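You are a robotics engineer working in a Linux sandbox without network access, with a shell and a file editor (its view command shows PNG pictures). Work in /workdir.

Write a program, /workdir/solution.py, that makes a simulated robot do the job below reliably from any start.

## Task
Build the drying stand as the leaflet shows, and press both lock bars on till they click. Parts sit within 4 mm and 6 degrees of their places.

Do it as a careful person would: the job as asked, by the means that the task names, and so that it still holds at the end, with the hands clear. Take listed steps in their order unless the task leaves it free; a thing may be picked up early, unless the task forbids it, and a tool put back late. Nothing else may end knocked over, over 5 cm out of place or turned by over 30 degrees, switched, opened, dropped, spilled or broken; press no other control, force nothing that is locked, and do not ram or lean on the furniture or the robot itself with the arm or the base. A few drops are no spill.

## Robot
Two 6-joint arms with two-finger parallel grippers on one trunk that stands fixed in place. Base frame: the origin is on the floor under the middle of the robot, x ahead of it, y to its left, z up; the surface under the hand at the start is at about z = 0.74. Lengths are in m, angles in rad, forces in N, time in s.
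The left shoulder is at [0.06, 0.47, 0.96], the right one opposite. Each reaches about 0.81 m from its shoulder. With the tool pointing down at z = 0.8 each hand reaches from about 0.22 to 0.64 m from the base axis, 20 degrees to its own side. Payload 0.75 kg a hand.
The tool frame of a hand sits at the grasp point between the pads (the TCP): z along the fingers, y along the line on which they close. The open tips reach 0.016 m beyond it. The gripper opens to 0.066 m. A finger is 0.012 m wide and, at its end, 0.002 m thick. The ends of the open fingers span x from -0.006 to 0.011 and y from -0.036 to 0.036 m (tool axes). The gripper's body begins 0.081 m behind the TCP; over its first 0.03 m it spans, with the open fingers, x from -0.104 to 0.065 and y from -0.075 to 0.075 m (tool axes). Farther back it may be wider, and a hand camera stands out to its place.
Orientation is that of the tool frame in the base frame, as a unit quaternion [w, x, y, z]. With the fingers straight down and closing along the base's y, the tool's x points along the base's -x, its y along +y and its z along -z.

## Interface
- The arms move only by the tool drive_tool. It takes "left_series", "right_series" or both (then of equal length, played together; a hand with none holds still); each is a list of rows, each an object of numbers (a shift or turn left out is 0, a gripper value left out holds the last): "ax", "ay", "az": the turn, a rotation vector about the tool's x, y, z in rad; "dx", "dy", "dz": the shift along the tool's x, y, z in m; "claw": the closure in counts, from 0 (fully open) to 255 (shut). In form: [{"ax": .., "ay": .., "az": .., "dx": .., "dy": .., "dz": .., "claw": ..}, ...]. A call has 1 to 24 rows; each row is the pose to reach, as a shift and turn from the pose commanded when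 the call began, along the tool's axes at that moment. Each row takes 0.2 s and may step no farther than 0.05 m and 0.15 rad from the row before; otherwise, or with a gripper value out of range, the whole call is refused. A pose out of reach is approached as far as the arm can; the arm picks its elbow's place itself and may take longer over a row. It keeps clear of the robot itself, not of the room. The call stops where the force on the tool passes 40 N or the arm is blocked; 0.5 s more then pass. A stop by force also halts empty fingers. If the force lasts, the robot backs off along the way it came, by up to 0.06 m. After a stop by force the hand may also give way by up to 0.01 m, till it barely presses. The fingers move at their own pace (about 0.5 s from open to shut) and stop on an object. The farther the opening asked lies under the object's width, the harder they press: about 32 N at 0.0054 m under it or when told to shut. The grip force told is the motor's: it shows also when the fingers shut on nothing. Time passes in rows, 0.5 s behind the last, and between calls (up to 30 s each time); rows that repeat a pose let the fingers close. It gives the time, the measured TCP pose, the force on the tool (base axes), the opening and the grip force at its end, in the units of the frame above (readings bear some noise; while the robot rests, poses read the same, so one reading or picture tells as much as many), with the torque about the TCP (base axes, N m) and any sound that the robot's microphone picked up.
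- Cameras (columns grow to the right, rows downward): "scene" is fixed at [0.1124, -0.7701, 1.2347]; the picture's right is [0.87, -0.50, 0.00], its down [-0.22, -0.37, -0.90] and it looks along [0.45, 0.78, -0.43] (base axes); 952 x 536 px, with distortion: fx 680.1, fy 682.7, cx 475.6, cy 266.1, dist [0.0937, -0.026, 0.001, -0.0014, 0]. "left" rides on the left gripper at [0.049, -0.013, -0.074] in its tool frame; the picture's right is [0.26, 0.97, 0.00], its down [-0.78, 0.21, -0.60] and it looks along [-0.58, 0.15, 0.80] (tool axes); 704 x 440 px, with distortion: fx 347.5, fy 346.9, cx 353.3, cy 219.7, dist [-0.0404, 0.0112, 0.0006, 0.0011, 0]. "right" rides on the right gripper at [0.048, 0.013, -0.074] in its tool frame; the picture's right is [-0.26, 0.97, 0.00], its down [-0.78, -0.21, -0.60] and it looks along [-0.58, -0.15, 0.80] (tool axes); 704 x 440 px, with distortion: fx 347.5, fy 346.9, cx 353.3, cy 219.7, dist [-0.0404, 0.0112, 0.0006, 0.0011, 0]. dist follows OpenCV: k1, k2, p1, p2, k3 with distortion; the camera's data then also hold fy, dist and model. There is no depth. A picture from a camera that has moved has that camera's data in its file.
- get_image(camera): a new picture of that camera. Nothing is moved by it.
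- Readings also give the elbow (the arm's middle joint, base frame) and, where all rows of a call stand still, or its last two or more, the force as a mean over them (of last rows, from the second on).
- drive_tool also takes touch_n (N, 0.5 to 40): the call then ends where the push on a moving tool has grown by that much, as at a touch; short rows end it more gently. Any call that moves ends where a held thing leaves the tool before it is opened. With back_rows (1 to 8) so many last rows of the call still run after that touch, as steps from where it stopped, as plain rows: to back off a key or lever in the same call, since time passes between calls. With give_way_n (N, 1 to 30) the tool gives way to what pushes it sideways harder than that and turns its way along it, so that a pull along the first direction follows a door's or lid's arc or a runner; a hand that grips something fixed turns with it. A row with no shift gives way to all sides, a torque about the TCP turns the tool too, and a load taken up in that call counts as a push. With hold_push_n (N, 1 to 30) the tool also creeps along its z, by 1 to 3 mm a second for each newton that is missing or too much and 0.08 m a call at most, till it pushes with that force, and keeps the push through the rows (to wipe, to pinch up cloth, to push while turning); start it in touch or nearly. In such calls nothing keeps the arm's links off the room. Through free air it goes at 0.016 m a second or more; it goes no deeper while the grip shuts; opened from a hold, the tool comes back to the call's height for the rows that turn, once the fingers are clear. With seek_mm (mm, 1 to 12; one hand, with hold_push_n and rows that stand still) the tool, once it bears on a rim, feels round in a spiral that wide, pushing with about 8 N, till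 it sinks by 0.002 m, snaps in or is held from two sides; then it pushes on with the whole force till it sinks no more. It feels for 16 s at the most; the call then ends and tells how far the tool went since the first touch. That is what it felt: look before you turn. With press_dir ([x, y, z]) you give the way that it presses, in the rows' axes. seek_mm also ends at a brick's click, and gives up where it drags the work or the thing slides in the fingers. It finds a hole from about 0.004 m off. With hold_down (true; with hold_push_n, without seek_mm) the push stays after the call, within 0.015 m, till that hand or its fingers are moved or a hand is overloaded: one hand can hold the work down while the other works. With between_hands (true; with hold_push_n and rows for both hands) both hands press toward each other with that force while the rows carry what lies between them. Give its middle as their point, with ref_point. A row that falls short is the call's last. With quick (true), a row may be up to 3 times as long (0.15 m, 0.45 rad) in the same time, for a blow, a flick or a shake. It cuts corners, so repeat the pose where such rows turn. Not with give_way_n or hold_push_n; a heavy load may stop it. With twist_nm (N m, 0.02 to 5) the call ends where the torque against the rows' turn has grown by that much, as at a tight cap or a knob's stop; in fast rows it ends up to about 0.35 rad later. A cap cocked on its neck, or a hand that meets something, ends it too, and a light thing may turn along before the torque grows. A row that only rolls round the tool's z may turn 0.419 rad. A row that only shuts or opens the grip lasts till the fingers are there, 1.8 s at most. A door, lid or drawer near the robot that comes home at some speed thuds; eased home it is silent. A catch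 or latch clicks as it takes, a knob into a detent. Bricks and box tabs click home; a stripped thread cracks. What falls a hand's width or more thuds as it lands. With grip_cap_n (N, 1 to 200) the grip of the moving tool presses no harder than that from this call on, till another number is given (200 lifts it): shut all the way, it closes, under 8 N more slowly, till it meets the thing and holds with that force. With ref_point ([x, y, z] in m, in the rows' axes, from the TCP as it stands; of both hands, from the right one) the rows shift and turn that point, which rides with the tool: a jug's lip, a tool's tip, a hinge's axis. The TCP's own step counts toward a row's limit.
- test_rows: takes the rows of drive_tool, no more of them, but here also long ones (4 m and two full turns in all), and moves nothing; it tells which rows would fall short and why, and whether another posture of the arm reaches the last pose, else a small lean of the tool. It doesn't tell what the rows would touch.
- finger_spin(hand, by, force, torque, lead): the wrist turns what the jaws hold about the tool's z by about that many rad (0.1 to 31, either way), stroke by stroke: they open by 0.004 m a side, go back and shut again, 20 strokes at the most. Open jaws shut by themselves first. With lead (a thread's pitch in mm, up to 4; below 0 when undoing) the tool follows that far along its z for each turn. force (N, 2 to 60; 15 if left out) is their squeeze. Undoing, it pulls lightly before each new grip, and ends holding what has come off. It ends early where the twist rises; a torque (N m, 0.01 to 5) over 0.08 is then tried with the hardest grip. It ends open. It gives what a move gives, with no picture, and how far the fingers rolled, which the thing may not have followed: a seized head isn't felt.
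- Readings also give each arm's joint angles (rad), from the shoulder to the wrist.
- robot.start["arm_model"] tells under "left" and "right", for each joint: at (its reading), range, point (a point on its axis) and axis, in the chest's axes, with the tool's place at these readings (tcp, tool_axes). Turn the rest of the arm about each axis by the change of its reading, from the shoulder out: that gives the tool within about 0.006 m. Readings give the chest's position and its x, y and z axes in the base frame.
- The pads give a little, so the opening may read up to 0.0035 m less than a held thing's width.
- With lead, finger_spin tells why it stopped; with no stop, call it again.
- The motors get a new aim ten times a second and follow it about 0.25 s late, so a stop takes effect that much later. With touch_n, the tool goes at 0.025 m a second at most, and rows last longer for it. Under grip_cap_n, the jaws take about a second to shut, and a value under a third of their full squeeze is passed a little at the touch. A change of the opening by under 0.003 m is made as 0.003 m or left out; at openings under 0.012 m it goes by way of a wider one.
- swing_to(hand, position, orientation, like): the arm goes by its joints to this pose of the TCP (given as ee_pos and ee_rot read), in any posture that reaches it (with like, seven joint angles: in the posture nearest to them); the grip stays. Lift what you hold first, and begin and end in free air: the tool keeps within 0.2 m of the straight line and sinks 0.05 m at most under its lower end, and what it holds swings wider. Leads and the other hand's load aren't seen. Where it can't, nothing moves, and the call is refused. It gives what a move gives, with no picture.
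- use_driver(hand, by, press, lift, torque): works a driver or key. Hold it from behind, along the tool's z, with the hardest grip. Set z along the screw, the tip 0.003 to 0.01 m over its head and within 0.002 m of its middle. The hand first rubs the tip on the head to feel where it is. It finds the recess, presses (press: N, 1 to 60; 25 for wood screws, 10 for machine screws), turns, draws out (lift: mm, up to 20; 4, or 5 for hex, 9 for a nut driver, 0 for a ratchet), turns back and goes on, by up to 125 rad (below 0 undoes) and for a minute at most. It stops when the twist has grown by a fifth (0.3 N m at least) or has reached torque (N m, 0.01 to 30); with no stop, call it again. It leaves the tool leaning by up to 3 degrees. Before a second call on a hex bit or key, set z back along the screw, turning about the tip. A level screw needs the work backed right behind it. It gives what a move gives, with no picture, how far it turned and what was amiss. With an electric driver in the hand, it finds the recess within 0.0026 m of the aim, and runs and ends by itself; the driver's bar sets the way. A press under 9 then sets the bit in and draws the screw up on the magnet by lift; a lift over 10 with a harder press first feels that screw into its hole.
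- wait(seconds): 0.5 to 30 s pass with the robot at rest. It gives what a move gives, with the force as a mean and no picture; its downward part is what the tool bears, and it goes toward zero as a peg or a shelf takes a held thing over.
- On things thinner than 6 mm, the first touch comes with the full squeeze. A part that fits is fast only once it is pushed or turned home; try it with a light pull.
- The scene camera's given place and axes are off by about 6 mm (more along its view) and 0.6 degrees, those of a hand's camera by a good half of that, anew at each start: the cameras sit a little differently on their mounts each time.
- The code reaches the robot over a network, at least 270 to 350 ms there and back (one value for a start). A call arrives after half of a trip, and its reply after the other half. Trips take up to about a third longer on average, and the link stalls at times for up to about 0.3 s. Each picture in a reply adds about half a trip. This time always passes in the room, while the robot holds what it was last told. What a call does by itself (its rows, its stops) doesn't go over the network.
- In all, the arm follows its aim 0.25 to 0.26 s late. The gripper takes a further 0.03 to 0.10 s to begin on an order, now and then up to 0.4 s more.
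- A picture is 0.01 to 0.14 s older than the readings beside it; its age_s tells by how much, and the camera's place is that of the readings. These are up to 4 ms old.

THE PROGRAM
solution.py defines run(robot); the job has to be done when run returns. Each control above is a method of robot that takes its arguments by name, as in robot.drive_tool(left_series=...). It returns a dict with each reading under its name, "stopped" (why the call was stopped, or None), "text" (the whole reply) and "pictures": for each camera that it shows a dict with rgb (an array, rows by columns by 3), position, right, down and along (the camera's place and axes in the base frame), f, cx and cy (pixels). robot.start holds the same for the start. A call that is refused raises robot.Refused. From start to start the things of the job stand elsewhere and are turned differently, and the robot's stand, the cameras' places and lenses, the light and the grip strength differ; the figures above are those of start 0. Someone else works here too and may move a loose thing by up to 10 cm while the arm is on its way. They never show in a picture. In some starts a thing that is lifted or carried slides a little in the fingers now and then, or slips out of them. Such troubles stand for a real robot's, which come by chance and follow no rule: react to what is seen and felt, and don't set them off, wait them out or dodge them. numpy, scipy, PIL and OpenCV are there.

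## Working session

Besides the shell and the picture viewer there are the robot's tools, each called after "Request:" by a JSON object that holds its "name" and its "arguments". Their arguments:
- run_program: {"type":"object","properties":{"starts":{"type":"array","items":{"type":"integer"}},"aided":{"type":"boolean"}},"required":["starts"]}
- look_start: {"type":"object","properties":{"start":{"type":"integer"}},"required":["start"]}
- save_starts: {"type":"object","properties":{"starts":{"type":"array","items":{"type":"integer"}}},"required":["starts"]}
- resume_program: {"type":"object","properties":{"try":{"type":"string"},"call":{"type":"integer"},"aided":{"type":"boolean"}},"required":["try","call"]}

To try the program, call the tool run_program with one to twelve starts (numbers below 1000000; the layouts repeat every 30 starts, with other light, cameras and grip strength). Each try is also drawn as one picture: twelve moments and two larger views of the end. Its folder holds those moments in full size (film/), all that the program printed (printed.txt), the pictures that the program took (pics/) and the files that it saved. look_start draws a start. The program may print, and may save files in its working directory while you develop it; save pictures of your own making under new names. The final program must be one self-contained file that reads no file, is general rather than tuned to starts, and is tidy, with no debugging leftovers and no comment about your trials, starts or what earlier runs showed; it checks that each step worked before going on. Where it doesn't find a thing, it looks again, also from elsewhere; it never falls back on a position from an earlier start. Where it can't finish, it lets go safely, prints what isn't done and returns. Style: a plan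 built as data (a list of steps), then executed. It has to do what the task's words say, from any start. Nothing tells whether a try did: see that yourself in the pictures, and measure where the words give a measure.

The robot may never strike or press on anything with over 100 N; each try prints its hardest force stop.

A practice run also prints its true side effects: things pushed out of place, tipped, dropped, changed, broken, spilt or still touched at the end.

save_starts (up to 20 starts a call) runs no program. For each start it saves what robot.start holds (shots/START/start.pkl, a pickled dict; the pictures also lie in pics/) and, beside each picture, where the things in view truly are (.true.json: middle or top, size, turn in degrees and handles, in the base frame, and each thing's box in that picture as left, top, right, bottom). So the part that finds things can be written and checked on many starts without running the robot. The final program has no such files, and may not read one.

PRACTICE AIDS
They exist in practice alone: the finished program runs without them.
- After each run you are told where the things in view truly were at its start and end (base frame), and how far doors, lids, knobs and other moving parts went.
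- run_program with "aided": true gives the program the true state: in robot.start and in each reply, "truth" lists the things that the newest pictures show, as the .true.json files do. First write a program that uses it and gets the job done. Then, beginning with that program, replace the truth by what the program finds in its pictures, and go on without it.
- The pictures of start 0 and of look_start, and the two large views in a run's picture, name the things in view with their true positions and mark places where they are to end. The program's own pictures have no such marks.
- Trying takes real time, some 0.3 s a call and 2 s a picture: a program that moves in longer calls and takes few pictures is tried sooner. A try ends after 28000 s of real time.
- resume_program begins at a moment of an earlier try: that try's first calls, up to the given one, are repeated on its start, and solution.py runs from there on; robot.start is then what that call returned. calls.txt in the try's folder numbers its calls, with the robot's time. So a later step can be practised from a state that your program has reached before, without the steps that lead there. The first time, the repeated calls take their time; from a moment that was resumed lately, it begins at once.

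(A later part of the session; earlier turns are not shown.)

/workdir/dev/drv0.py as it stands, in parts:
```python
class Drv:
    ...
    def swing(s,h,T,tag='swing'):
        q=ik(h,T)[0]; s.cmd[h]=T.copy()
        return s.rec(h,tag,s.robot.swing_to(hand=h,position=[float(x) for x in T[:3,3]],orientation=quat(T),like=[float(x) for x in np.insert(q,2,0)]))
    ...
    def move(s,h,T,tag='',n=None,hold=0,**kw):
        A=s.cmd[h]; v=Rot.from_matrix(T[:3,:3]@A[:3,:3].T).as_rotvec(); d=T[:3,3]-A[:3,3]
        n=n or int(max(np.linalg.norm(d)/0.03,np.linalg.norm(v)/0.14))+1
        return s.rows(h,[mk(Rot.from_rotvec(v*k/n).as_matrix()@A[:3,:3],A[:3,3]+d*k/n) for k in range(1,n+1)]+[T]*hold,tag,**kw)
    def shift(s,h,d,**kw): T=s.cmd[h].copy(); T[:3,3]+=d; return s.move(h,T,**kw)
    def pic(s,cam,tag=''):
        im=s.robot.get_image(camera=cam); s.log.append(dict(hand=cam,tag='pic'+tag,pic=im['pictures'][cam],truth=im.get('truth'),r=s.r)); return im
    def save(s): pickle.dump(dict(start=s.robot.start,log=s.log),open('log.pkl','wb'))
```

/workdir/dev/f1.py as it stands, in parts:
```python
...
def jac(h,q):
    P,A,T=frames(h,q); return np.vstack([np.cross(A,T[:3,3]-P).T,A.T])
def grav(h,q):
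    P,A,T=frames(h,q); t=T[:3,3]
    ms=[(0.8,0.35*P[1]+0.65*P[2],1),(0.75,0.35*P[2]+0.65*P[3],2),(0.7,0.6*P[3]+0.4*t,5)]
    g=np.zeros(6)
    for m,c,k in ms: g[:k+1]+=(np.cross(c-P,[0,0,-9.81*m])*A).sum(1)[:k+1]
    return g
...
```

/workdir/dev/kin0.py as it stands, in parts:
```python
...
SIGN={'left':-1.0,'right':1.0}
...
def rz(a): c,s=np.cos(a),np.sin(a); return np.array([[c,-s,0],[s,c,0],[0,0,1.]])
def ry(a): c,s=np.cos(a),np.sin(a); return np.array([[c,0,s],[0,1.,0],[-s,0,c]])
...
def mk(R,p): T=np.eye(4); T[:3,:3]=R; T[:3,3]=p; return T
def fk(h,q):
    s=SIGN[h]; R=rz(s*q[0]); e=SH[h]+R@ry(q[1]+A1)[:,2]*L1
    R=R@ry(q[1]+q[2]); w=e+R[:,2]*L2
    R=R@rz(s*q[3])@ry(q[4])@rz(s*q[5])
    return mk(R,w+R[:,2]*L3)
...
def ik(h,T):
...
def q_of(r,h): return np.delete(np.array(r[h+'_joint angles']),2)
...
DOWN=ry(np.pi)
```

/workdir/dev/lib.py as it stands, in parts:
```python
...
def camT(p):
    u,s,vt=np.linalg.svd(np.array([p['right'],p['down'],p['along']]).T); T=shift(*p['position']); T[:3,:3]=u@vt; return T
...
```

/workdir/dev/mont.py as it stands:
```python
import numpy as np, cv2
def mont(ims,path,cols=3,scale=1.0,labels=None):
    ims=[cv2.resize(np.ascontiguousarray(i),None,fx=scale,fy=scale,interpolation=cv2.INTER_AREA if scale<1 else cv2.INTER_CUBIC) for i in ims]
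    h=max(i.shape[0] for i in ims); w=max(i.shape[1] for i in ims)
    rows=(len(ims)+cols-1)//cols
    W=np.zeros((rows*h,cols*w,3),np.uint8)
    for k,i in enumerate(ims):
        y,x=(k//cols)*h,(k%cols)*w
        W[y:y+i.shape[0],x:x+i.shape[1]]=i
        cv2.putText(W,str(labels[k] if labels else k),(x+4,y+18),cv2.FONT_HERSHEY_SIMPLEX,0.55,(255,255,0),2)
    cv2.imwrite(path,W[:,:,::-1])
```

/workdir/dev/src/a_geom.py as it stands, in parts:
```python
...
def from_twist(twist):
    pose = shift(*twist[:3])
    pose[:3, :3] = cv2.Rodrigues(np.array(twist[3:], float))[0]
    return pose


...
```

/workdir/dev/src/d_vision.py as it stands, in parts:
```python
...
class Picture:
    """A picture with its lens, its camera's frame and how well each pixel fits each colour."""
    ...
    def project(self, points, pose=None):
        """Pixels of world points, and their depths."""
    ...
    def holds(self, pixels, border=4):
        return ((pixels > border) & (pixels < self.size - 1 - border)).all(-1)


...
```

```bash
cd /workdir/dev && cat > t.py <<'E'
from lib import *
ims=[]
for s in (7,23):
    d=pickle.load(open(f'../runs/006_start{s}/log.pkl','rb'))
    P=[l['pic']['rgb'] for l in d['log'] if 'pic' in l]; ims+=[P[i] for i in (1,2,4)]
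    for l in d['log']:
        if l['r']['stopped'] and 'cmd' in l: print(l['r']['text'])
mont(ims,'m0.png',3,0.8)
E
python3 t.py
```

```text
clock: 11.1
left_ee_pos: [0.2996, 0.2993, 1.0439]
left_ee_rot: [-0.009, 0.0, 1.0, 0.005]
left_force: [-2.3, 0.2, -1.5]
left_wrist_torque: [0.02, -0.14, 0.01]
left_finger_gap: 0.066
left_finger_force: 0.1
left_joint angles: [0.618, -0.199, 0.0, 1.843, 0.002, 1.518, 0.616]
left_elbow: [0.059, 0.4701, 1.2661]
right_ee_pos: [0.4826, -0.2414, 0.7791]
right_ee_rot: [0.009, 0.71, -0.704, -0.01]
right_force: [5.0, 3.0, 5.4]
right_wrist_torque: [-0.08, 0.46, 0.01]
right_finger_gap: 0.0
right_finger_force: 0.1
right_joint angles: [0.49, 0.702, 0.0, 1.478, 0.016, 0.986, -1.1]
right_elbow: [0.271, -0.3569, 1.1511]
right joints allow a turn about the tool's z of: [4.014, -1.92]
chest position: [-0.0002, 0.0002, 0.9599]
chest axes: [[1.0, 0.0001, 0.0002], [-0.0001, 1.0, 0.0], [-0.0002, 0.0, 1.0]]
stops so far: 1, the hardest at 47 N
stopped in row 3 (right hand): the force on the tool passed its limit at 47 N (the readings are from after the stop); the commanded pose is now the measured one
clock: 10.7
left_ee_pos: [0.2998, 0.2996, 1.0434]
left_ee_rot: [-0.009, 0.001, 1.0, 0.007]
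left_force: [2.1, -1.5, 1.1]
left_wrist_torque: [0.03, 0.21, -0.04]
left_finger_gap: 0.0661
left_finger_force: 0.1
left_joint angles: [0.62, -0.197, 0.0, 1.843, -0.002, 1.518, 0.616]
left_elbow: [0.06, 0.4699, 1.2659]
right_ee_pos: [0.484, -0.2386, 0.7812]
right_ee_rot: [0.001, 0.707, -0.707, -0.009]
right_force: [8.1, 4.4, 2.7]
right_wrist_torque: [0.0, 0.33, -0.1]
right_finger_gap: 0.0
right_finger_force: 0.1
right_joint angles: [0.494, 0.696, 0.0, 1.48, 0.017, 0.972, -1.087]
right_elbow: [0.27, -0.3571, 1.152]
right joints allow a turn about the tool's z of: [4.014, -1.92]
chest position: [-0.0001, 0.0001, 0.96]
chest axes: [[1.0, 0.0001, 0.0001], [-0.0001, 1.0, 0.0], [-0.0001, 0.0, 1.0]]
stops so far: 1, the hardest at 43 N
stopped in row 3 (right hand): the force on the tool passed its limit at 43 N (the readings are from after the stop); the commanded pose is now the measured one
```

View /workdir/dev/m0.png

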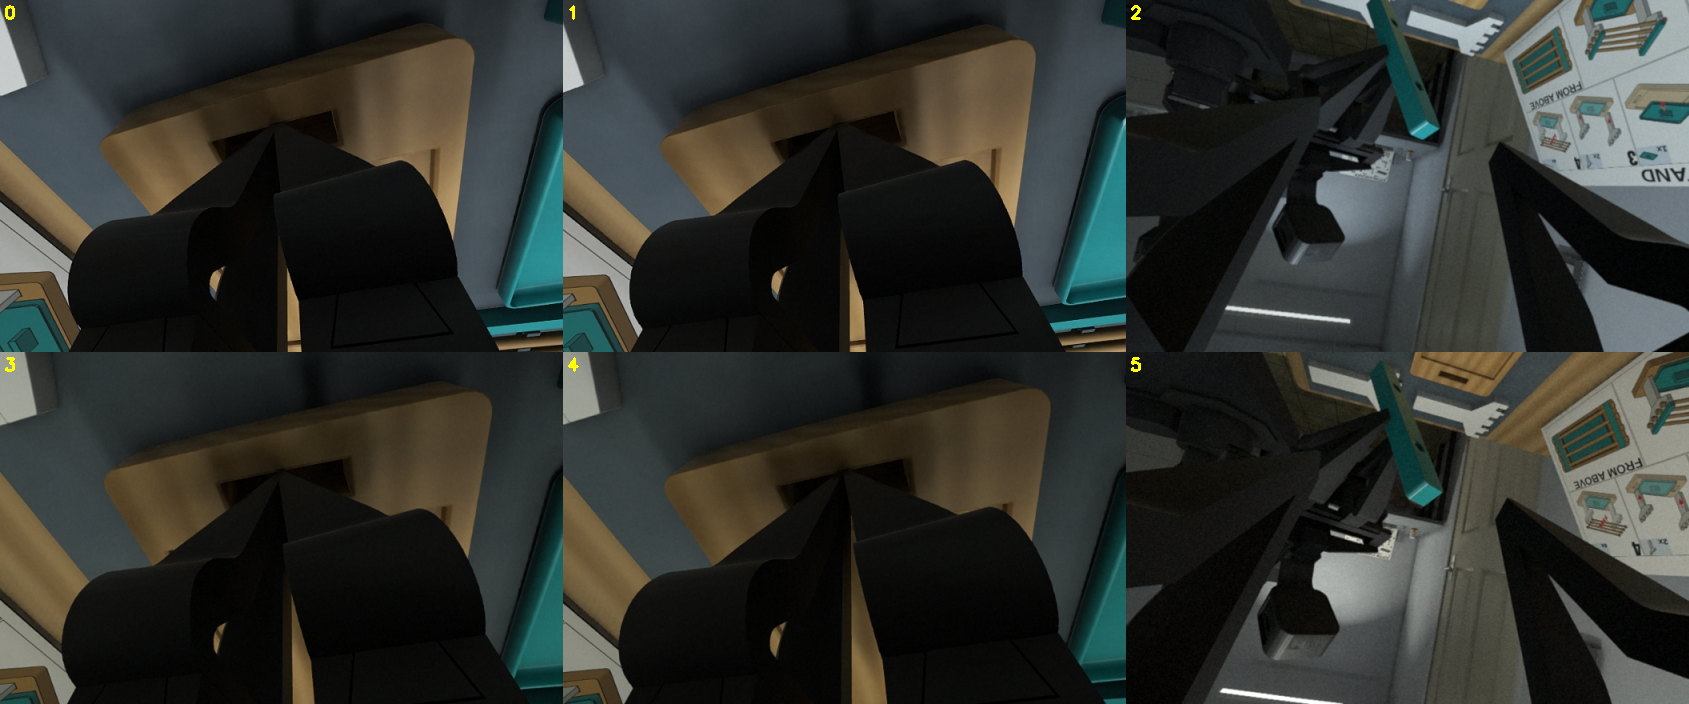

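```bash
cd /workdir/dev && cat kin0.py drv0.py > ../solution.py && cat >> ../solution.py <<'E'
def run(robot):
    D=Drv(robot); th=robot.start['truth']
    board=np.array([t for t in th if 'board' in t['name']][0]['centre'])
    P=lambda r:print(r['right_ee_pos'],r['right_force'],r['right_finger_gap'])
    try:
        h='right'
        D.swing('left',mk(rz(-1.2)@ry(-0.6)@DOWN,[0.42,-0.02,0.93]))
        p=np.array([board[0]+0.06,board[1]-0.1133,0.83])
        D.swing(h,mk(DOWN,p)); D.move(h,D.cmd[h],claw=172,hold=2)
        P(D.shift(h,[0,0,-0.048],n=8)); D.pic(h)
        P(D.move(h,D.cmd[h],claw=255,hold=2))
        P(D.shift(h,[0,0,0.008],n=3))
        P(D.move(h,mk(rz(0.3)@DOWN,D.cmd[h][:3,3]+[0.05,0.0,0]),n=10)); D.pic(h); D.pic('left')
        P(D.move(h,mk(rz(0.7)@DOWN,D.cmd[h][:3,3]+[0.06,0.0,0]),n=10)); D.pic(h); D.pic('left')
        P(D.move(h,mk(rz(0.0)@DOWN,D.cmd[h][:3,3]+[-0.03,0.0,0]),n=10)); D.pic(h); D.pic('left')
        P(D.shift(h,[0,0,0.03],n=5)); D.pic('left')
        P(D.shift(h,[0,0,-0.03],n=5))
        P(D.move(h,mk(rz(-0.7)@DOWN,D.cmd[h][:3,3]+[-0.08,0.02,0]),n=16)); D.pic(h); D.pic('left')
        P(D.shift(h,[0,0,-0.008],n=3)); D.move(h,D.cmd[h],claw=180,hold=2)
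        D.shift(h,[0,0,0.1])
    finally: D.save()
E
```

```text
(no output)
```

Request:
{"name": "run_program", "arguments": {"starts": [7,23], "aided": true}}

```text
start 7: the program ran to its end; ended at 38 s after 25 calls; force stops 0; side effects: none; picture: runs/007_start7/film.png
truly, at the start (base frame, m): bamboo stand base middle [0.483, -0.14, 0.758], turned -90.0 degrees; drip tray middle [0.318, -0.14, 0.76], turned -88.0 degrees; stand upright middle [0.326, -0.348, 0.752], turned 2.0 degrees; stand upright middle [0.522, -0.348, 0.752], turned 2.0 degrees; bamboo rail middle [0.403, 0.119, 0.756], turned 0.0 degrees; bamboo rail middle [0.403, 0.085, 0.756], turned 0.0 degrees; bamboo rail middle [0.403, 0.051, 0.756], turned 0.0 degrees; bamboo rail middle [0.403, 0.017, 0.756], turned 0.0 degrees; lock bar middle [0.318, -0.024, 0.753], turned -90.0 degrees; lock bar middle [0.318, -0.256, 0.753], turned -90.0 degrees; stand parts board middle [0.423, -0.14, 0.748], turned -90.0 degrees; yellow t-shirt middle [0.471, 0.3, 0.772], its own corners (two of the hem, then the upper outer ends) [[0.392, 0.295, 0.741], [0.464, 0.304, 0.741], [0.52, 0.201, 0.741], [0.416, 0.376, 0.741]], the middle of its top edge [0.555, 0.277, 0.745], 20% lying open
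truly, at the end (base frame, m): bamboo stand base middle [0.445, -0.125, 0.758], turned -111.0 degrees; drip tray middle [0.297, -0.124, 0.76], turned -97.0 degrees; stand upright middle [0.326, -0.348, 0.752], turned 1.0 degrees; stand upright middle [0.522, -0.348, 0.752], turned 1.0 degrees; bamboo rail middle [0.403, 0.119, 0.756], turned 0.0 degrees; bamboo rail middle [0.403, 0.085, 0.756], turned 0.0 degrees; bamboo rail middle [0.403, 0.051, 0.756], turned 0.0 degrees; bamboo rail middle [0.403, 0.017, 0.756], turned 0.0 degrees; lock bar middle [0.318, -0.024, 0.753], turned -90.0 degrees; lock bar middle [0.318, -0.256, 0.753], turned -90.0 degrees; stand parts board middle [0.423, -0.14, 0.748], turned -90.0 degrees; drying stand leaflet middle [0.753, -0.179, 0.873], turned -91.0 degrees; yellow t-shirt middle [0.471, 0.3, 0.772], its own corners (two of the hem, then the upper outer ends) [[0.392, 0.295, 0.741], [0.464, 0.304, 0.741], [0.52, 0.201, 0.741], [0.416, 0.376, 0.741]], the middle of its top edge [0.555, 0.277, 0.745], 20% lying open
[0.4817, -0.2538, 0.7855] [0.0, 0.3, 14.2] 0.0215
[0.4831, -0.2593, 0.7856] [-6.9, -5.3, 14.3] 0.0
[0.483, -0.2593, 0.7858] [-2.5, -2.4, 3.8] 0.0
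[0.5241, -0.2487, 0.7858] [-11.1, -5.3, 4.0] 0.0
[0.588, -0.2524, 0.7816] [-16.8, -5.9, 1.5] 0.0
[0.5594, -0.2603, 0.7712] [18.4, 6.2, -5.2] 0.0
[0.5546, -0.2583, 0.7949] [-0.5, 0.9, -5.2] 0.0
[0.5615, -0.2551, 0.7859] [1.4, 1.2, 4.0] 0.0
[0.4949, -0.2568, 0.782] [14.5, -1.1, 4.5] 0.0
[0.4933, -0.2528, 0.7815] [3.9, -3.5, 6.1] 0.0

start 23: the program ran to its end; ended at 38 s after 25 calls; force stops 0; side effects: dr base is still touched; picture: runs/007_start23/film.png
truly, at the start (base frame, m): bamboo stand base middle [0.483, -0.14, 0.758], turned -90.0 degrees; drip tray middle [0.318, -0.14, 0.76], turned -88.0 degrees; stand upright middle [0.325, -0.348, 0.752], turned 2.0 degrees; stand upright middle [0.521, -0.348, 0.752], turned 2.0 degrees; bamboo rail middle [0.403, 0.119, 0.756], turned 0.0 degrees; bamboo rail middle [0.403, 0.085, 0.756], turned 0.0 degrees; bamboo rail middle [0.403, 0.051, 0.756], turned 0.0 degrees; bamboo rail middle [0.403, 0.017, 0.756], turned 0.0 degrees; lock bar middle [0.318, -0.024, 0.753], turned -90.0 degrees; lock bar middle [0.318, -0.256, 0.753], turned -90.0 degrees; stand parts board middle [0.423, -0.14, 0.748], turned -90.0 degrees; yellow t-shirt middle [0.471, 0.299, 0.772], its own corners (two of the hem, then the upper outer ends) [[0.392, 0.295, 0.741], [0.464, 0.303, 0.741], [0.52, 0.201, 0.741], [0.416, 0.376, 0.741]], the middle of its top edge [0.555, 0.277, 0.745], 20% lying open
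truly, at the end (base frame, m): bamboo stand base middle [0.512, -0.134, 0.798], turned -107.0 degrees; drip tray middle [0.318, -0.14, 0.76], turned -88.0 degrees; stand upright middle [0.326, -0.348, 0.752], turned 0.0 degrees; stand upright middle [0.522, -0.348, 0.752], turned 0.0 degrees; bamboo rail middle [0.403, 0.119, 0.756], turned 0.0 degrees; bamboo rail middle [0.403, 0.085, 0.756], turned 0.0 degrees; bamboo rail middle [0.403, 0.051, 0.756], turned 0.0 degrees; bamboo rail middle [0.403, 0.017, 0.756], turned 0.0 degrees; lock bar middle [0.318, -0.024, 0.753], turned -90.0 degrees; lock bar middle [0.318, -0.256, 0.753], turned -90.0 degrees; stand parts board middle [0.423, -0.14, 0.748], turned -90.0 degrees; drying stand leaflet middle [0.789, -0.124, 0.873], turned -89.0 degrees; blue mailer right inner wall middle [0.553, -0.309, 0.541], turned to 0.0 degrees (shut 90.0, open 0.0); yellow t-shirt middle [0.471, 0.299, 0.772], its own corners (two of the hem, then the upper outer ends) [[0.392, 0.295, 0.741], [0.464, 0.303, 0.741], [0.52, 0.201, 0.741], [0.416, 0.376, 0.741]], the middle of its top edge [0.555, 0.277, 0.745], 20% lying open
truly, parts that move: blue mailer right inner wall turns from 90 (shut) to 0 (open) degrees: 0 at the start, 0 to 0 on the way, 0 at the end
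[0.4806, -0.2529, 0.7797] [3.2, 1.4, 4.5] 0.022
[0.4815, -0.2552, 0.779] [2.3, 0.8, 5.3] 0.0137
[0.4809, -0.2554, 0.7792] [4.0, 2.4, -3.6] 0.0137
[0.5276, -0.2544, 0.7822] [-10.8, -5.1, 0.5] 0.0139
[0.5863, -0.2517, 0.7806] [-18.2, -4.9, 1.0] 0.0142
[0.5639, -0.2612, 0.7788] [16.2, 3.9, 1.3] 0.0187
[0.5527, -0.2602, 0.7901] [-0.6, -1.3, -7.7] 0.0178
[0.5593, -0.2552, 0.7834] [-2.3, -2.8, 3.3] 0.0175
[0.4828, -0.2425, 0.7773] [10.6, 2.8, -3.0] 0.02
[0.4803, -0.2398, 0.7767] [-0.6, -3.0, 9.4] 0.0194
```

```bash
cd /workdir/dev && cat kin0.py drv0.py > ../solution.py && cat >> ../solution.py <<'E'
def run(robot):
    D=Drv(robot); th=robot.start['truth']
    board=np.array([t for t in th if 'board' in t['name']][0]['centre'])
    P=lambda r:print(r['right_ee_pos'],r['right_force'],r['right_finger_gap'])
    try:
        h='right'
        D.swing('left',mk(rz(-1.2)@ry(-0.6)@DOWN,[0.42,-0.02,0.93]))
        p=np.array([board[0]+0.06,board[1]-0.1133,0.83])
        D.swing(h,mk(DOWN,p)); D.move(h,D.cmd[h],claw=172,hold=2)
        P(D.shift(h,[0,0,-0.054],n=8)); D.pic(h)
        P(D.move(h,D.cmd[h],claw=255,hold=2))
        P(D.shift(h,[0,0,0.012],n=3))
        P(D.move(h,mk(rz(0.3)@DOWN,D.cmd[h][:3,3]+[0.06,0.0,0]),n=10)); D.pic(h); D.pic('left')
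        P(D.move(h,mk(rz(0.7)@DOWN,D.cmd[h][:3,3]+[0.065,-0.02,0]),n=10)); D.pic(h); D.pic('left')
        P(D.move(h,mk(rz(0.7)@DOWN,D.cmd[h][:3,3]+[0.03,-0.02,0]),n=10)); D.pic(h); D.pic('left')
        P(D.shift(h,[0,0,-0.008],n=3)); D.move(h,D.cmd[h],claw=185,hold=2)
        D.shift(h,[0,0,0.1])
    finally: D.save()
E
```

```text
(no output)
```

Request:
{"name": "run_program", "arguments": {"starts": [23], "aided": true}}

```text
start 23: the program ran to its end; ended at 28 s after 19 calls; force stops 0; side effects: none; picture: runs/008_start23/film.png
truly, at the start (base frame, m): bamboo stand base middle [0.483, -0.14, 0.758], turned -90.0 degrees; drip tray middle [0.318, -0.14, 0.76], turned -88.0 degrees; stand upright middle [0.325, -0.348, 0.752], turned 2.0 degrees; stand upright middle [0.521, -0.348, 0.752], turned 2.0 degrees; bamboo rail middle [0.403, 0.119, 0.756], turned 0.0 degrees; bamboo rail middle [0.403, 0.085, 0.756], turned 0.0 degrees; bamboo rail middle [0.403, 0.051, 0.756], turned 0.0 degrees; bamboo rail middle [0.403, 0.017, 0.756], turned 0.0 degrees; lock bar middle [0.318, -0.024, 0.753], turned -90.0 degrees; lock bar middle [0.318, -0.256, 0.753], turned -90.0 degrees; stand parts board middle [0.423, -0.14, 0.748], turned -90.0 degrees; yellow t-shirt middle [0.471, 0.299, 0.772], its own corners (two of the hem, then the upper outer ends) [[0.392, 0.295, 0.741], [0.464, 0.303, 0.741], [0.52, 0.201, 0.741], [0.416, 0.376, 0.741]], the middle of its top edge [0.555, 0.277, 0.745], 20% lying open
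truly, at the end (base frame, m): bamboo stand base middle [0.552, -0.191, 0.758], turned -50.0 degrees; drip tray middle [0.318, -0.14, 0.76], turned -88.0 degrees; stand upright middle [0.326, -0.348, 0.752], turned 6.0 degrees; stand upright middle [0.532, -0.361, 0.752], turned 7.0 degrees; bamboo rail middle [0.403, 0.118, 0.756], turned 0.0 degrees; bamboo rail middle [0.403, 0.084, 0.756], turned 0.0 degrees; bamboo rail middle [0.403, 0.05, 0.756], turned 0.0 degrees; bamboo rail middle [0.403, 0.016, 0.756], turned 0.0 degrees; lock bar middle [0.318, -0.024, 0.753], turned -90.0 degrees; lock bar middle [0.318, -0.256, 0.753], turned -90.0 degrees; stand parts board middle [0.423, -0.14, 0.748], turned -90.0 degrees; drying stand leaflet middle [0.789, -0.124, 0.873], turned -89.0 degrees; blue mailer right inner wall middle [0.553, -0.309, 0.541], turned to 0.0 degrees (shut 90.0, open 0.0); yellow t-shirt middle [0.471, 0.299, 0.772], its own corners (two of the hem, then the upper outer ends) [[0.392, 0.295, 0.741], [0.464, 0.303, 0.741], [0.52, 0.201, 0.741], [0.416, 0.376, 0.741]], the middle of its top edge [0.555, 0.277, 0.745], 20% lying open
truly, parts that move: blue mailer right inner wall turns from 90 (shut) to 0 (open) degrees: 0 at the start, 0 to 0 on the way, 0 at the end
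[0.4817, -0.2538, 0.7747] [0.8, -0.7, 8.6] 0.0218
[0.482, -0.255, 0.7735] [3.9, 1.0, 8.1] 0.0139
[0.4802, -0.255, 0.7743] [8.7, 4.1, -4.8] 0.0139
[0.536, -0.2526, 0.7799] [-11.9, -4.3, 1.5] 0.0139
[0.5979, -0.2609, 0.7786] [-19.5, -4.9, 1.9] 0.014
[0.6232, -0.2743, 0.7764] [-21.6, -3.5, 2.4] 0.0137
[0.6234, -0.275, 0.7744] [-13.8, -0.1, 4.4] 0.0139
```

```bash
cd /workdir/dev
cat > t.py <<'E'
from lib import *
d=pickle.load(open('data/id9.pkl','rb'))
L=[l for l in d['log'] if l['tag']=='picfinger'][8:]
ims=[np.clip(255*(l['pic']['rgb']/255.)**0.55,0,255).astype(np.uint8) for l in L]
print([l['r']['right_finger_gap'] for l in L])
mont([ims[i] for i in (0,2,4,5)],'m0.png',2,1.3)
E
python3 t.py
```

```text
[0.066, 0.056, 0.045, 0.035, 0.025, 0.017, 0.01, 0.0]
```

View /workdir/dev/m0.png

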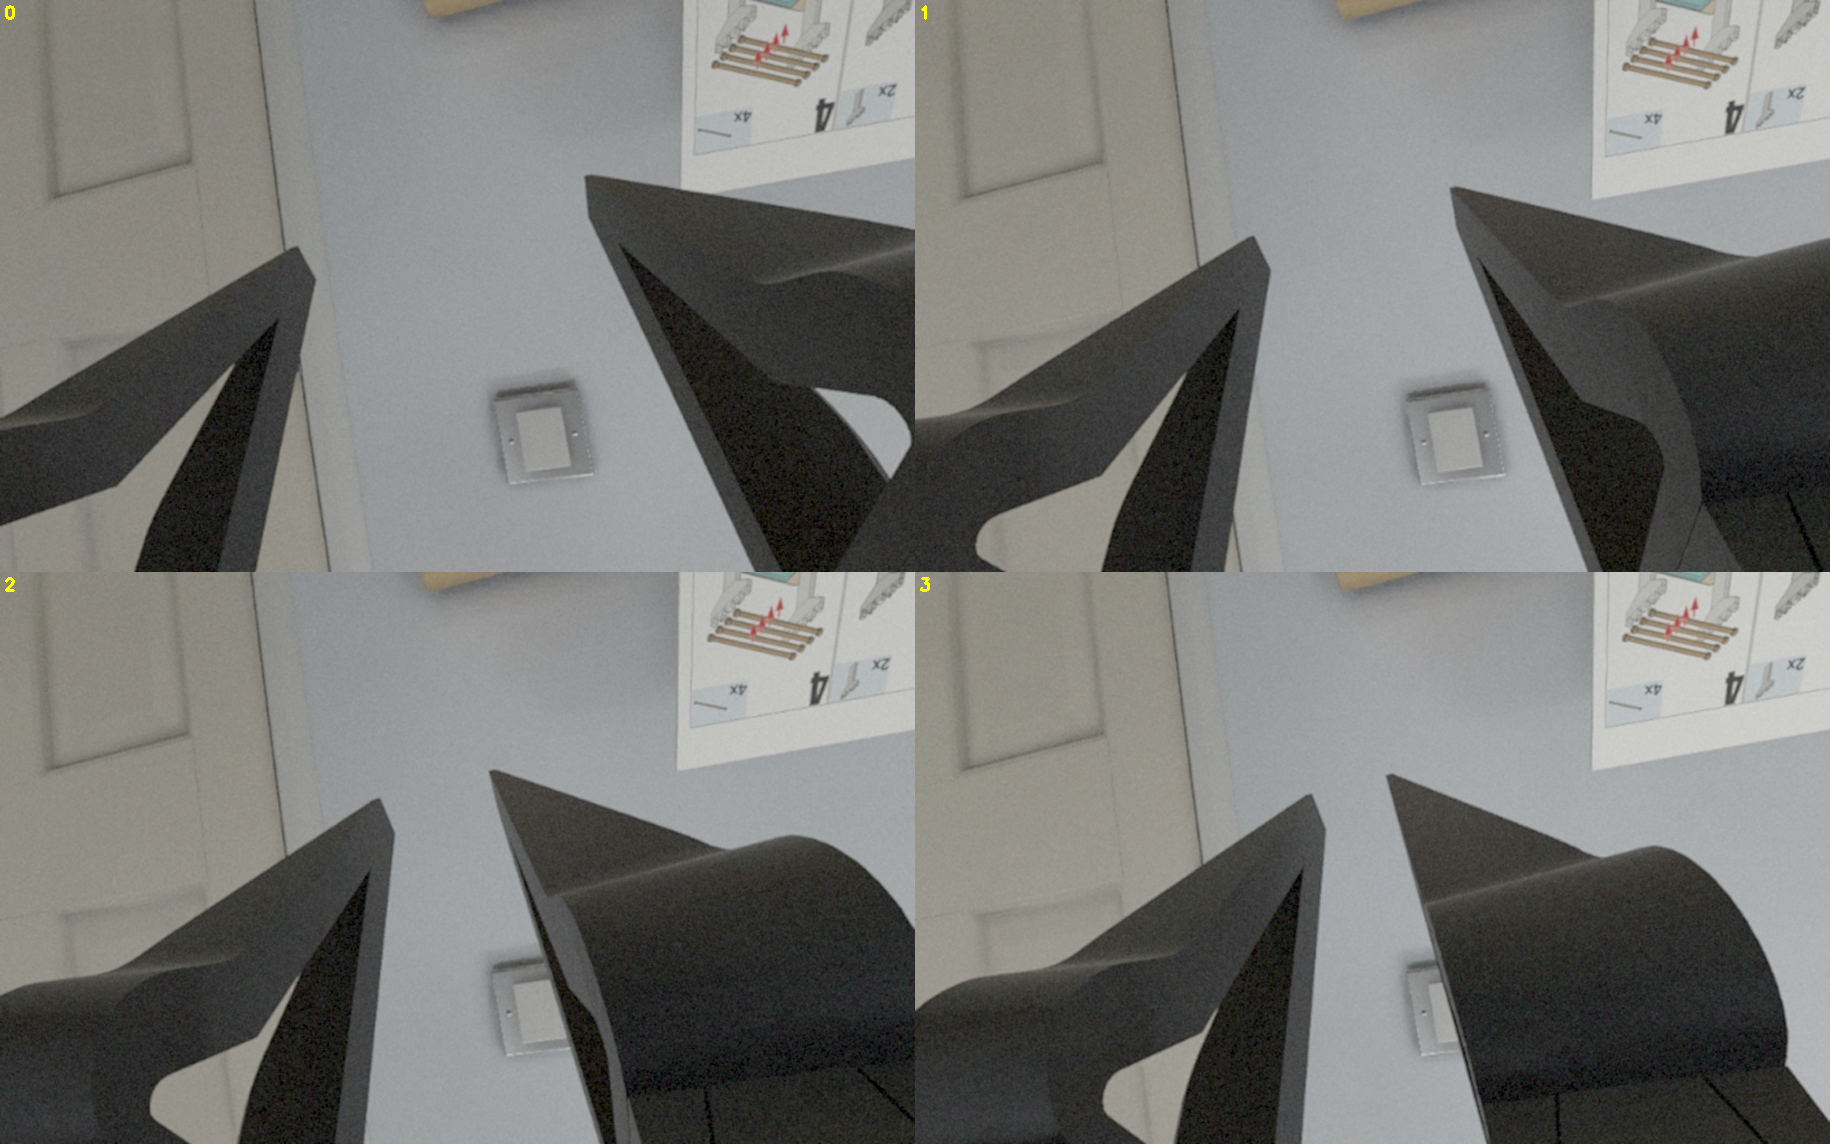

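```bash
cd /workdir/dev && cat > fg2.py <<'E'
from lib import *
from scipy.optimize import least_squares
from scipy.ndimage import map_coordinates
import kin0
def mountE(h):
    s=kin0.SIGN[h]; r=[-0.2564*s,0.9666,0]; a=[-0.5762,-0.153*s,0.8028]
    return camT(dict(position=[0.0483,0.013*s,-0.0738],right=r,along=a,down=np.cross(a,r)))
D=[]
for s in (2,9,28):
    d=pickle.load(open(f'data/id{s}.pkl','rb'))
    for h in ('left','right'):
        P=[]
        for l in [l for l in d['log'] if l['tag']=='picfinger' and l['hand']==h][:7]:
            pic=Picture(l['pic'],None); g=pic.rgb.mean(-1); m=(g<52).astype(np.uint8)
            sd=cv2.distanceTransform(1-m,cv2.DIST_L2,5)-cv2.distanceTransform(m,cv2.DIST_L2,5); sd-=0.5*np.sign(sd)
            P.append((pic,cv2.GaussianBlur(sd,(0,0),0.7),l['r'][h+'_finger_gap']))
        D.append((h,P))
def geo(g): return dict(tip_top=[g[0],g[5],16],tip_low=[-g[0],g[5],16],low=[g[1],g[6],-40],tip_out=[g[0],g[2],16],top_out=[g[3],g[4],-40])
def res(x):
    G={k:np.array(v)*MM for k,v in geo(x[:7]).items()}; R=[]
    for i,(h,P) in enumerate(D):
        m=x[7+6*i:13+6*i]; E=mountE(h)@from_twist(m*np.array([.003]*3+[.006]*3)); R.append(m)
        for pic,sd,gap in P:
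            for side in (1,-1):
                seg=[('tip_out','top_out',0.04,0.6,10)]
                if side!=kin0.SIGN[h] or gap>0.04: seg+=[('tip_top','tip_low',0.2,0.8,3),('tip_low','low',0.05,0.7,10)]
                X=np.vstack([G[a]+np.outer(np.linspace(u,v,n),G[b]-G[a]) for a,b,u,v,n in seg]); X=(X+[0,gap/2,0])*[1,side,1]
                u,_=pic.project(X,E); R.append(map_coordinates(sd,u.T[::-1],order=1,mode='nearest')*pic.holds(u))
    return np.concatenate(R)
if __name__=='__main__':
    x=np.r_[5,-12,2,19,20,0,0,np.zeros(36)]
    for fs in (10,1): r=least_squares(res,x,loss='soft_l1' if fs>1 else 'cauchy',f_scale=fs,diff_step=None,max_nfev=25); x=r.x; print(x[:7],np.median(abs(r.fun)),r.fun.std())
    print(x[7:].reshape(6,6)*[3,3,3,.34,.34,.34])
E
time python3 fg2.py
```

```text
[  5.182  -10.6898   1.6263  18.562   21.7195   1.3199   0.5239] 0.5600560009479523 1.4672043368672456
[  4.9849 -22.2233   1.1027  17.0125  24.4729   0.862    5.0495] 0.20781394094228745 0.7675431878056164
[[-1.3961  3.7373  2.985  -0.0189 -0.2513  0.0213]
 [-2.8725  3.5949 -1.6714  0.0789  0.338  -0.0151]
 [ 1.1659  2.131  -0.2963  0.0375 -0.3274  0.1929]
 [ 3.9226  0.0715 -3.413   0.1307  0.2332  0.1731]
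 [-3.2835  3.7997 -0.2795 -0.0477 -0.1885 -0.0985]
 [ 0.6316  1.3548  2.1576 -0.6178  0.083   0.073 ]]
real	0m18.874s
user	0m18.214s
sys	0m0.584s
```

```bash
cd /workdir/dev && sed -i 's/^def geo.*/def geo(g): return dict(tip_top=[2.5+g[0],g[5],16],tip_low=[2.5-g[0],g[5],16],low=[g[1],g[5],-40],tip_out=[2.5+g[0],g[2],16],top_out=[g[3],g[4],-40])/' fg2.py && cat >> fg2.py <<'E'
    pickle.dump(x,open('data/fg.pkl','wb'))
E
python3 fg2.py; python3 - <<'E'
import pickle,numpy as np
st=pickle.load(open('/workdir/shots/0/start.pkl','rb')); m=st['arm_model']['right']
print(m if not isinstance(m,dict) else {k:(v if k!='joints' else v[-2:]) for k,v in m.items()})
E
```

```text
[    5.2225   -10.8762     1.2603    20.3157    23.1568     1.422  -1375.4998] 0.44085264205932617 1.2254963965159245
[  5.289  -11.0746   0.9566  20.1442  23.5501   1.5589 451.8478] 0.3375982642173767 1.1701457095774546
[[-0.5827  1.8394  0.0558 -0.1354 -0.1695  0.062 ]
 [-3.5154  1.9614 -4.8851  0.1005  0.2022 -0.0364]
 [ 2.2463  0.731  -3.6489  0.1817 -0.4404  0.1789]
 [ 3.1892 -1.7572 -6.8086 -0.0047  0.1428  0.1434]
 [-2.2379  2.1968 -3.1602  0.0449 -0.2194  0.0661]
 [-0.1492 -0.01   -1.0383 -0.4041  0.0439  0.1281]]
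{'at': [0.70476, 0.11188, 0.0, 1.59034, -0.00122, 1.45334, 0.7004], 'range': [[-3.05433, 3.05433], [-1.81514, 1.22173], [0.0, 0.0], [0.03491, 3.10669], [-3.05433, 3.05433], [-1.8326, 2.19911], [-3.05433, 3.05433]], 'point': [[0.06, -0.47, -0.048], [0.06, -0.47, 0.0], [0.06, -0.47, 0.0], [0.1306, -0.41, 0.2915], [0.2816, -0.2815, 0.2653], [0.3571, -0.2173, 0.2522], [0.3561, -0.2183, 0.1474]], 'axis': [[0.0, 0.0, 1.0], [-0.6479, 0.7618, 0.0], [0.0, 0.0, 0.0], [-0.6479, 0.7618, 0.0], [0.7552, 0.6423, -0.131], [-0.648, 0.7617, -0.0011], [-0.0098, -0.0099, -0.9999]], 'slides': [False, False, False, False, False, False, False], 'tcp': [0.3552, -0.2193, 0.0525], 'tool_axes': [[-1.0, -0.0037, 0.0091], [-0.0038, 0.9999, -0.0098], [-0.009, -0.0099, -0.9999]]}
```

```bash
cd /workdir/dev && sed -i 's/low=\[g\[1\],g\[5\],-40\]/low=[g[1],g[6],-40]/' fg2.py && python3 fg2.py && cat > t.py <<'E'
from fg2 import *
x=pickle.load(open('data/fg.pkl','rb')); G={k:np.array(v)*MM for k,v in geo(x[:7]).items()}
ims=[]
for i in (2,3):
    h,P=D[i]; E=mountE(h)@from_twist(x[7+6*i:13+6*i]*np.array([.003]*3+[.006]*3))
    for pic,sd,gap in [P[k] for k in (0,3,6)]:
        im=np.clip(255*(pic.rgb/255.)**0.55,0,255).astype(np.uint8)
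        for side in (1,-1):
            X=np.vstack([G[a]+np.outer(np.linspace(0,1,n),G[b]-G[a]) for a,b,n in [('tip_out','top_out',15),('tip_top','tip_low',3),('tip_low','low',15)]]); X=(X+[0,gap/2,0])*[1,side,1]
            for u in pic.project(X,E)[0]: cv2.circle(im,(int(u[0]*8),int(u[1]*8)),10,(255,0,0),-1,cv2.LINE_AA,3)
        ims.append(im)
mont(ims,'m0.png',3,0.9)
E
python3 t.py
```

```text
[ 5.0433 -9.3938  1.4681 20.2703 22.5389  0.9603  0.5462] 0.5348646938800812 1.5517616290971574
[  4.972  -20.0191   1.1066  19.3239  24.4958   0.814    5.0703] 0.2299678847193718 0.7669336679319767
[[-1.1637  1.846   1.8081  0.027  -0.0225  0.0353]
 [-2.9235  1.7813 -2.9102  0.1689  0.0228 -0.0413]
 [ 1.4531  0.1675 -1.4669  0.0305 -0.1443  0.1716]
 [ 3.2953 -1.6424 -4.6913  0.2644  0.2301  0.13  ]
 [-2.5293  2.1975 -1.4445  0.1887 -0.253  -0.0422]
 [-0.0258 -0.0335  0.9004 -0.2385  0.1155  0.0967]]
```

View /workdir/dev/m0.png

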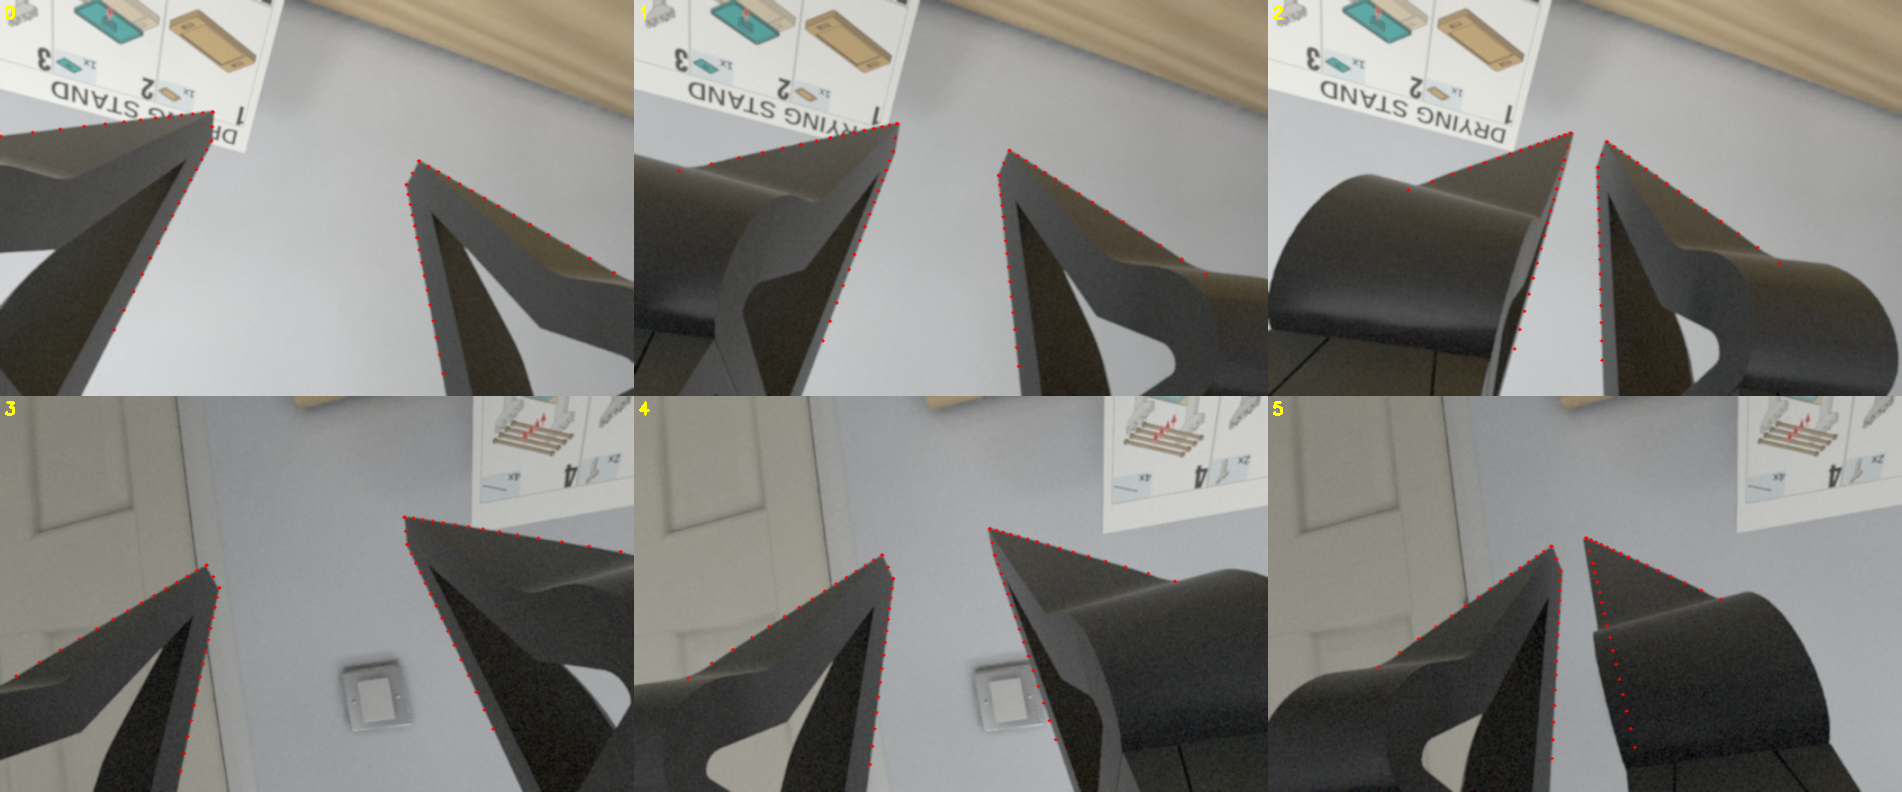

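```bash
cd /workdir/dev && cat > t.py <<'E'
from f1 import *
SAG=np.array([0,.0028,.0021,.01,.01,0])
for s in (2,9):
    d=pickle.load(open(f'data/id{s}.pkl','rb')); pc=None;k=0
    for l in d['log']:
        if l['tag'] in('id','wait','wait2') and l['hand']=='right':
            h=l['hand']; q=q_of(l['r'],h); qc=min(ik(h,l['cmd']),key=lambda a:abs(a-q).sum())
            J=jac(h,q)[:3]; q=q+J.T@np.linalg.solve(J@J.T+1e-2*np.eye(3),np.array(l['r'][h+'_ee_pos'])-fk(h,q)[:3,3])
            k+=1
            if pc is not None and (k<16 or 38<k<52): print(l['tag'].ljust(5),l['r']['clock'],'dcmd',((qc-pc)*1e3).round().astype(int),'dq',((q-pq)*1e3).round(1),'e',((q-qc-SAG*grav(h,q))*1e3).round(1))
            pc,pq=qc,q
    break
# stiffness
for s in (2,9,28):
    d=pickle.load(open(f'data/id{s}.pkl','rb')); E=[];T=[];G=[]
    for l in d['log']:
        if l['tag'] in('id','wait','wait2','press','swing') and l['hand']=='right':
            h='right'; q=q_of(l['r'],h); qc=min(ik(h,l['cmd']),key=lambda a:abs(a-q).sum())
            E.append(q-qc); G.append(grav(h,q)); T.append(jac(h,q).T@np.r_[l['r'][h+'_force'],l['r'][h+'_wrist_torque']])
    E,T,G=map(np.array,(E,T,G))
    print([np.linalg.lstsq(np.c_[T[:,j],G[:,j]],E[:,j],rcond=1e-6)[0].round(4).tolist() for j in range(6)])
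E
python3 t.py
```

```text
id    50.7 dcmd [ -5   9 -20 -12  19   6] dq [-1.9  4.5 -7.  -5.  12.3  0. ] e [  1.9 -11.9   3.    5.5   2.   -5.2]
wait  52.1 dcmd [0 0 0 0 0 0] dq [-0.5  0.7 -1.5  0.6  1.1  2. ] e [  1.4 -11.2   1.5   6.1   3.1  -3.2]
wait2 56.0 dcmd [0 0 0 0 0 0] dq [-0.4  0.5 -1.6 -0.1  0.1  0. ] e [  1.  -10.7  -0.1   5.9   3.2  -3.2]
id    57.3 dcmd [  3 -11  -3   5   1   5] dq [ 0.3 -0.3 -2.4  0.1 -0.1  4. ] e [-2.1  0.4  0.3  1.   2.7 -3.7]
id    59.4 dcmd [-7 -7  1 13 27 -4] dq [-4.1  0.3 -0.5 11.6 16.1 -2. ] e [ 1.1  7.3 -1.1  0.1 -8.3 -2.1]
wait  60.9 dcmd [0 0 0 0 0 0] dq [-0.5 -1.   1.1 -0.2 -0.3  0. ] e [ 0.7  6.3 -0.  -0.1 -8.6 -2.1]
id    62.9 dcmd [ -5  10 -36   0  20 -32] dq [ -4.2   0.7 -29.    0.7  28.5 -32. ] e [ 1.9 -3.2  7.1  1.   0.3 -1.7]
id    64.5 dcmd [  7  16  11  -1 -28  29] dq [  1.9   3.3   0.8  -2.  -23.7  28. ] e [ -2.7 -16.1  -2.8  -0.3   4.6  -2.5]
wait  65.9 dcmd [0 0 0 0 0 0] dq [ 0.7  0.4  0.6 -0.5 -0.6  0. ] e [ -2.1 -15.7  -2.2  -0.9   4.   -2.5]
id    67.4 dcmd [  2  14 -25  -3  15   0] dq [ 1.7 11.4 -8.8 -0.1  1.4  2. ] e [ -2.8 -18.1  13.5   1.6  -9.   -0.8]
id    69.5 dcmd [ -1 -11  12  -2   3  -3] dq [-0.   0.4 -2.  -3.  12.8 -3. ] e [-2.  -7.  -0.5  0.   0.7 -1. ]
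wait  71.0 dcmd [0 0 0 0 0 0] dq [ 0.1 -0.1 -0.2  0.  -0.1  0. ] e [-1.9 -7.1 -0.7  0.1  0.6 -1. ]
id    73.1 dcmd [ -3 -12  14   0  -7  -6] dq [-0.1 -0.2 10.6 -0.  -7.2 -2. ] e [ 1.2  4.3 -4.2  0.3  0.6  3.4]
id    75.3 dcmd [  5 -12  46 -12 -38   0] dq [  0.2  -1.5  32.9  -8.9 -25.3  -5. ] e [ -3.6  14.7 -17.2   3.6  13.7  -1.9]
wait  122.5 dcmd [0 0 0 0 0 0] dq [-0.2  0.7 -1.5 -0.1  0.6  0. ] e [  4.4 -10.    8.6   1.   -3.7   5.2]
wait2 126.4 dcmd [0 0 0 0 0 0] dq [ 0.1 -0.1 -2.   0.4 -0.1  0. ] e [  4.5 -10.2   6.6   1.4  -3.7   5.2]
id    127.7 dcmd [  9   2  11  15 -12 -18] dq [  2.2   0.4  -0.5   7.1  -1.6 -14. ] e [ -2.7 -11.4  -4.7  -6.5   6.2   8.9]
id    129.1 dcmd [ -9  18 -22 -18  20  36] dq [ -1.4  18.  -12.6 -13.1  10.3  31. ] e [  5.3 -12.1   4.8  -1.7  -3.8   4.2]
wait  130.6 dcmd [0 0 0 0 0 0] dq [-0.5  1.1 -1.4  0.1  1.7  0. ] e [  4.8 -11.    3.4  -1.6  -2.1   4.2]
id    132.1 dcmd [-35 -65  -4   5  -3   4] dq [-34.9 -43.5  -0.9   5.7   0.7  -5. ] e [ 4.9 10.3  6.7 -0.9  1.  -4.6]
id    133.3 dcmd [ 33  39  51  38 -10 -55] dq [ 25.5  16.6  37.8  29.1  -3.8 -47. ] e [ -3.  -12.2  -6.4  -9.8   7.2   3.2]
wait  134.8 dcmd [0 0 0 0 0 0] dq [-0.1  1.8  0.5  1.8 -0.5  0. ] e [ -3.1 -10.4  -5.8  -8.    6.7   3.2]
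id    136.1 dcmd [ -2   4  -6   8  -5 -20] dq [  0.9   5.7   0.3  13.8  -4.7 -25. ] e [-0.3 -8.5  0.7 -2.3  6.7 -1.9]
id    138.3 dcmd [ 10 -12 -24 -54   7  62] dq [  6.4  -0.1 -14.4 -48.9   1.8  56. ] e [-3.8  3.6 10.6  2.9  0.9 -8.2]
wait  139.8 dcmd [0 0 0 0 0 0] dq [ 0.3  0.1 -1.4  0.1  1.9  0. ] e [-3.5  3.7  9.2  3.1  2.8 -8.2]
id    141.9 dcmd [  37    5  -92 -117  -13  130] dq [  38.1   -0.3  -97.9 -124.   -13.8  145. ] e [-2.5 -2.2  3.1 -3.5  1.4  6.3]
id    143.2 dcmd [-24 -71  70 -39   1   8] dq [-14.5 -55.9  58.3 -34.6  -1.9  -2. ] e [ 6.6 13.4 -9.   1.2 -1.2 -3.4]
[[0.0011, 0.0], [0.0032, 0.0023], [0.0024, 0.0019], [-0.0032, 0.0203], [0.0005, 0.0088], [-0.0081, -0.0]]
[[0.0003, 0.0], [0.0038, 0.002], [0.003, 0.0023], [-0.0051, 0.0178], [0.0006, 0.0183], [-0.0262, -0.0]]
[[0.0006, 0.0], [0.0032, 0.0026], [0.0029, 0.0027], [-0.0055, 0.0187], [-0.0002, 0.0015], [-0.0153, -0.0]]
```

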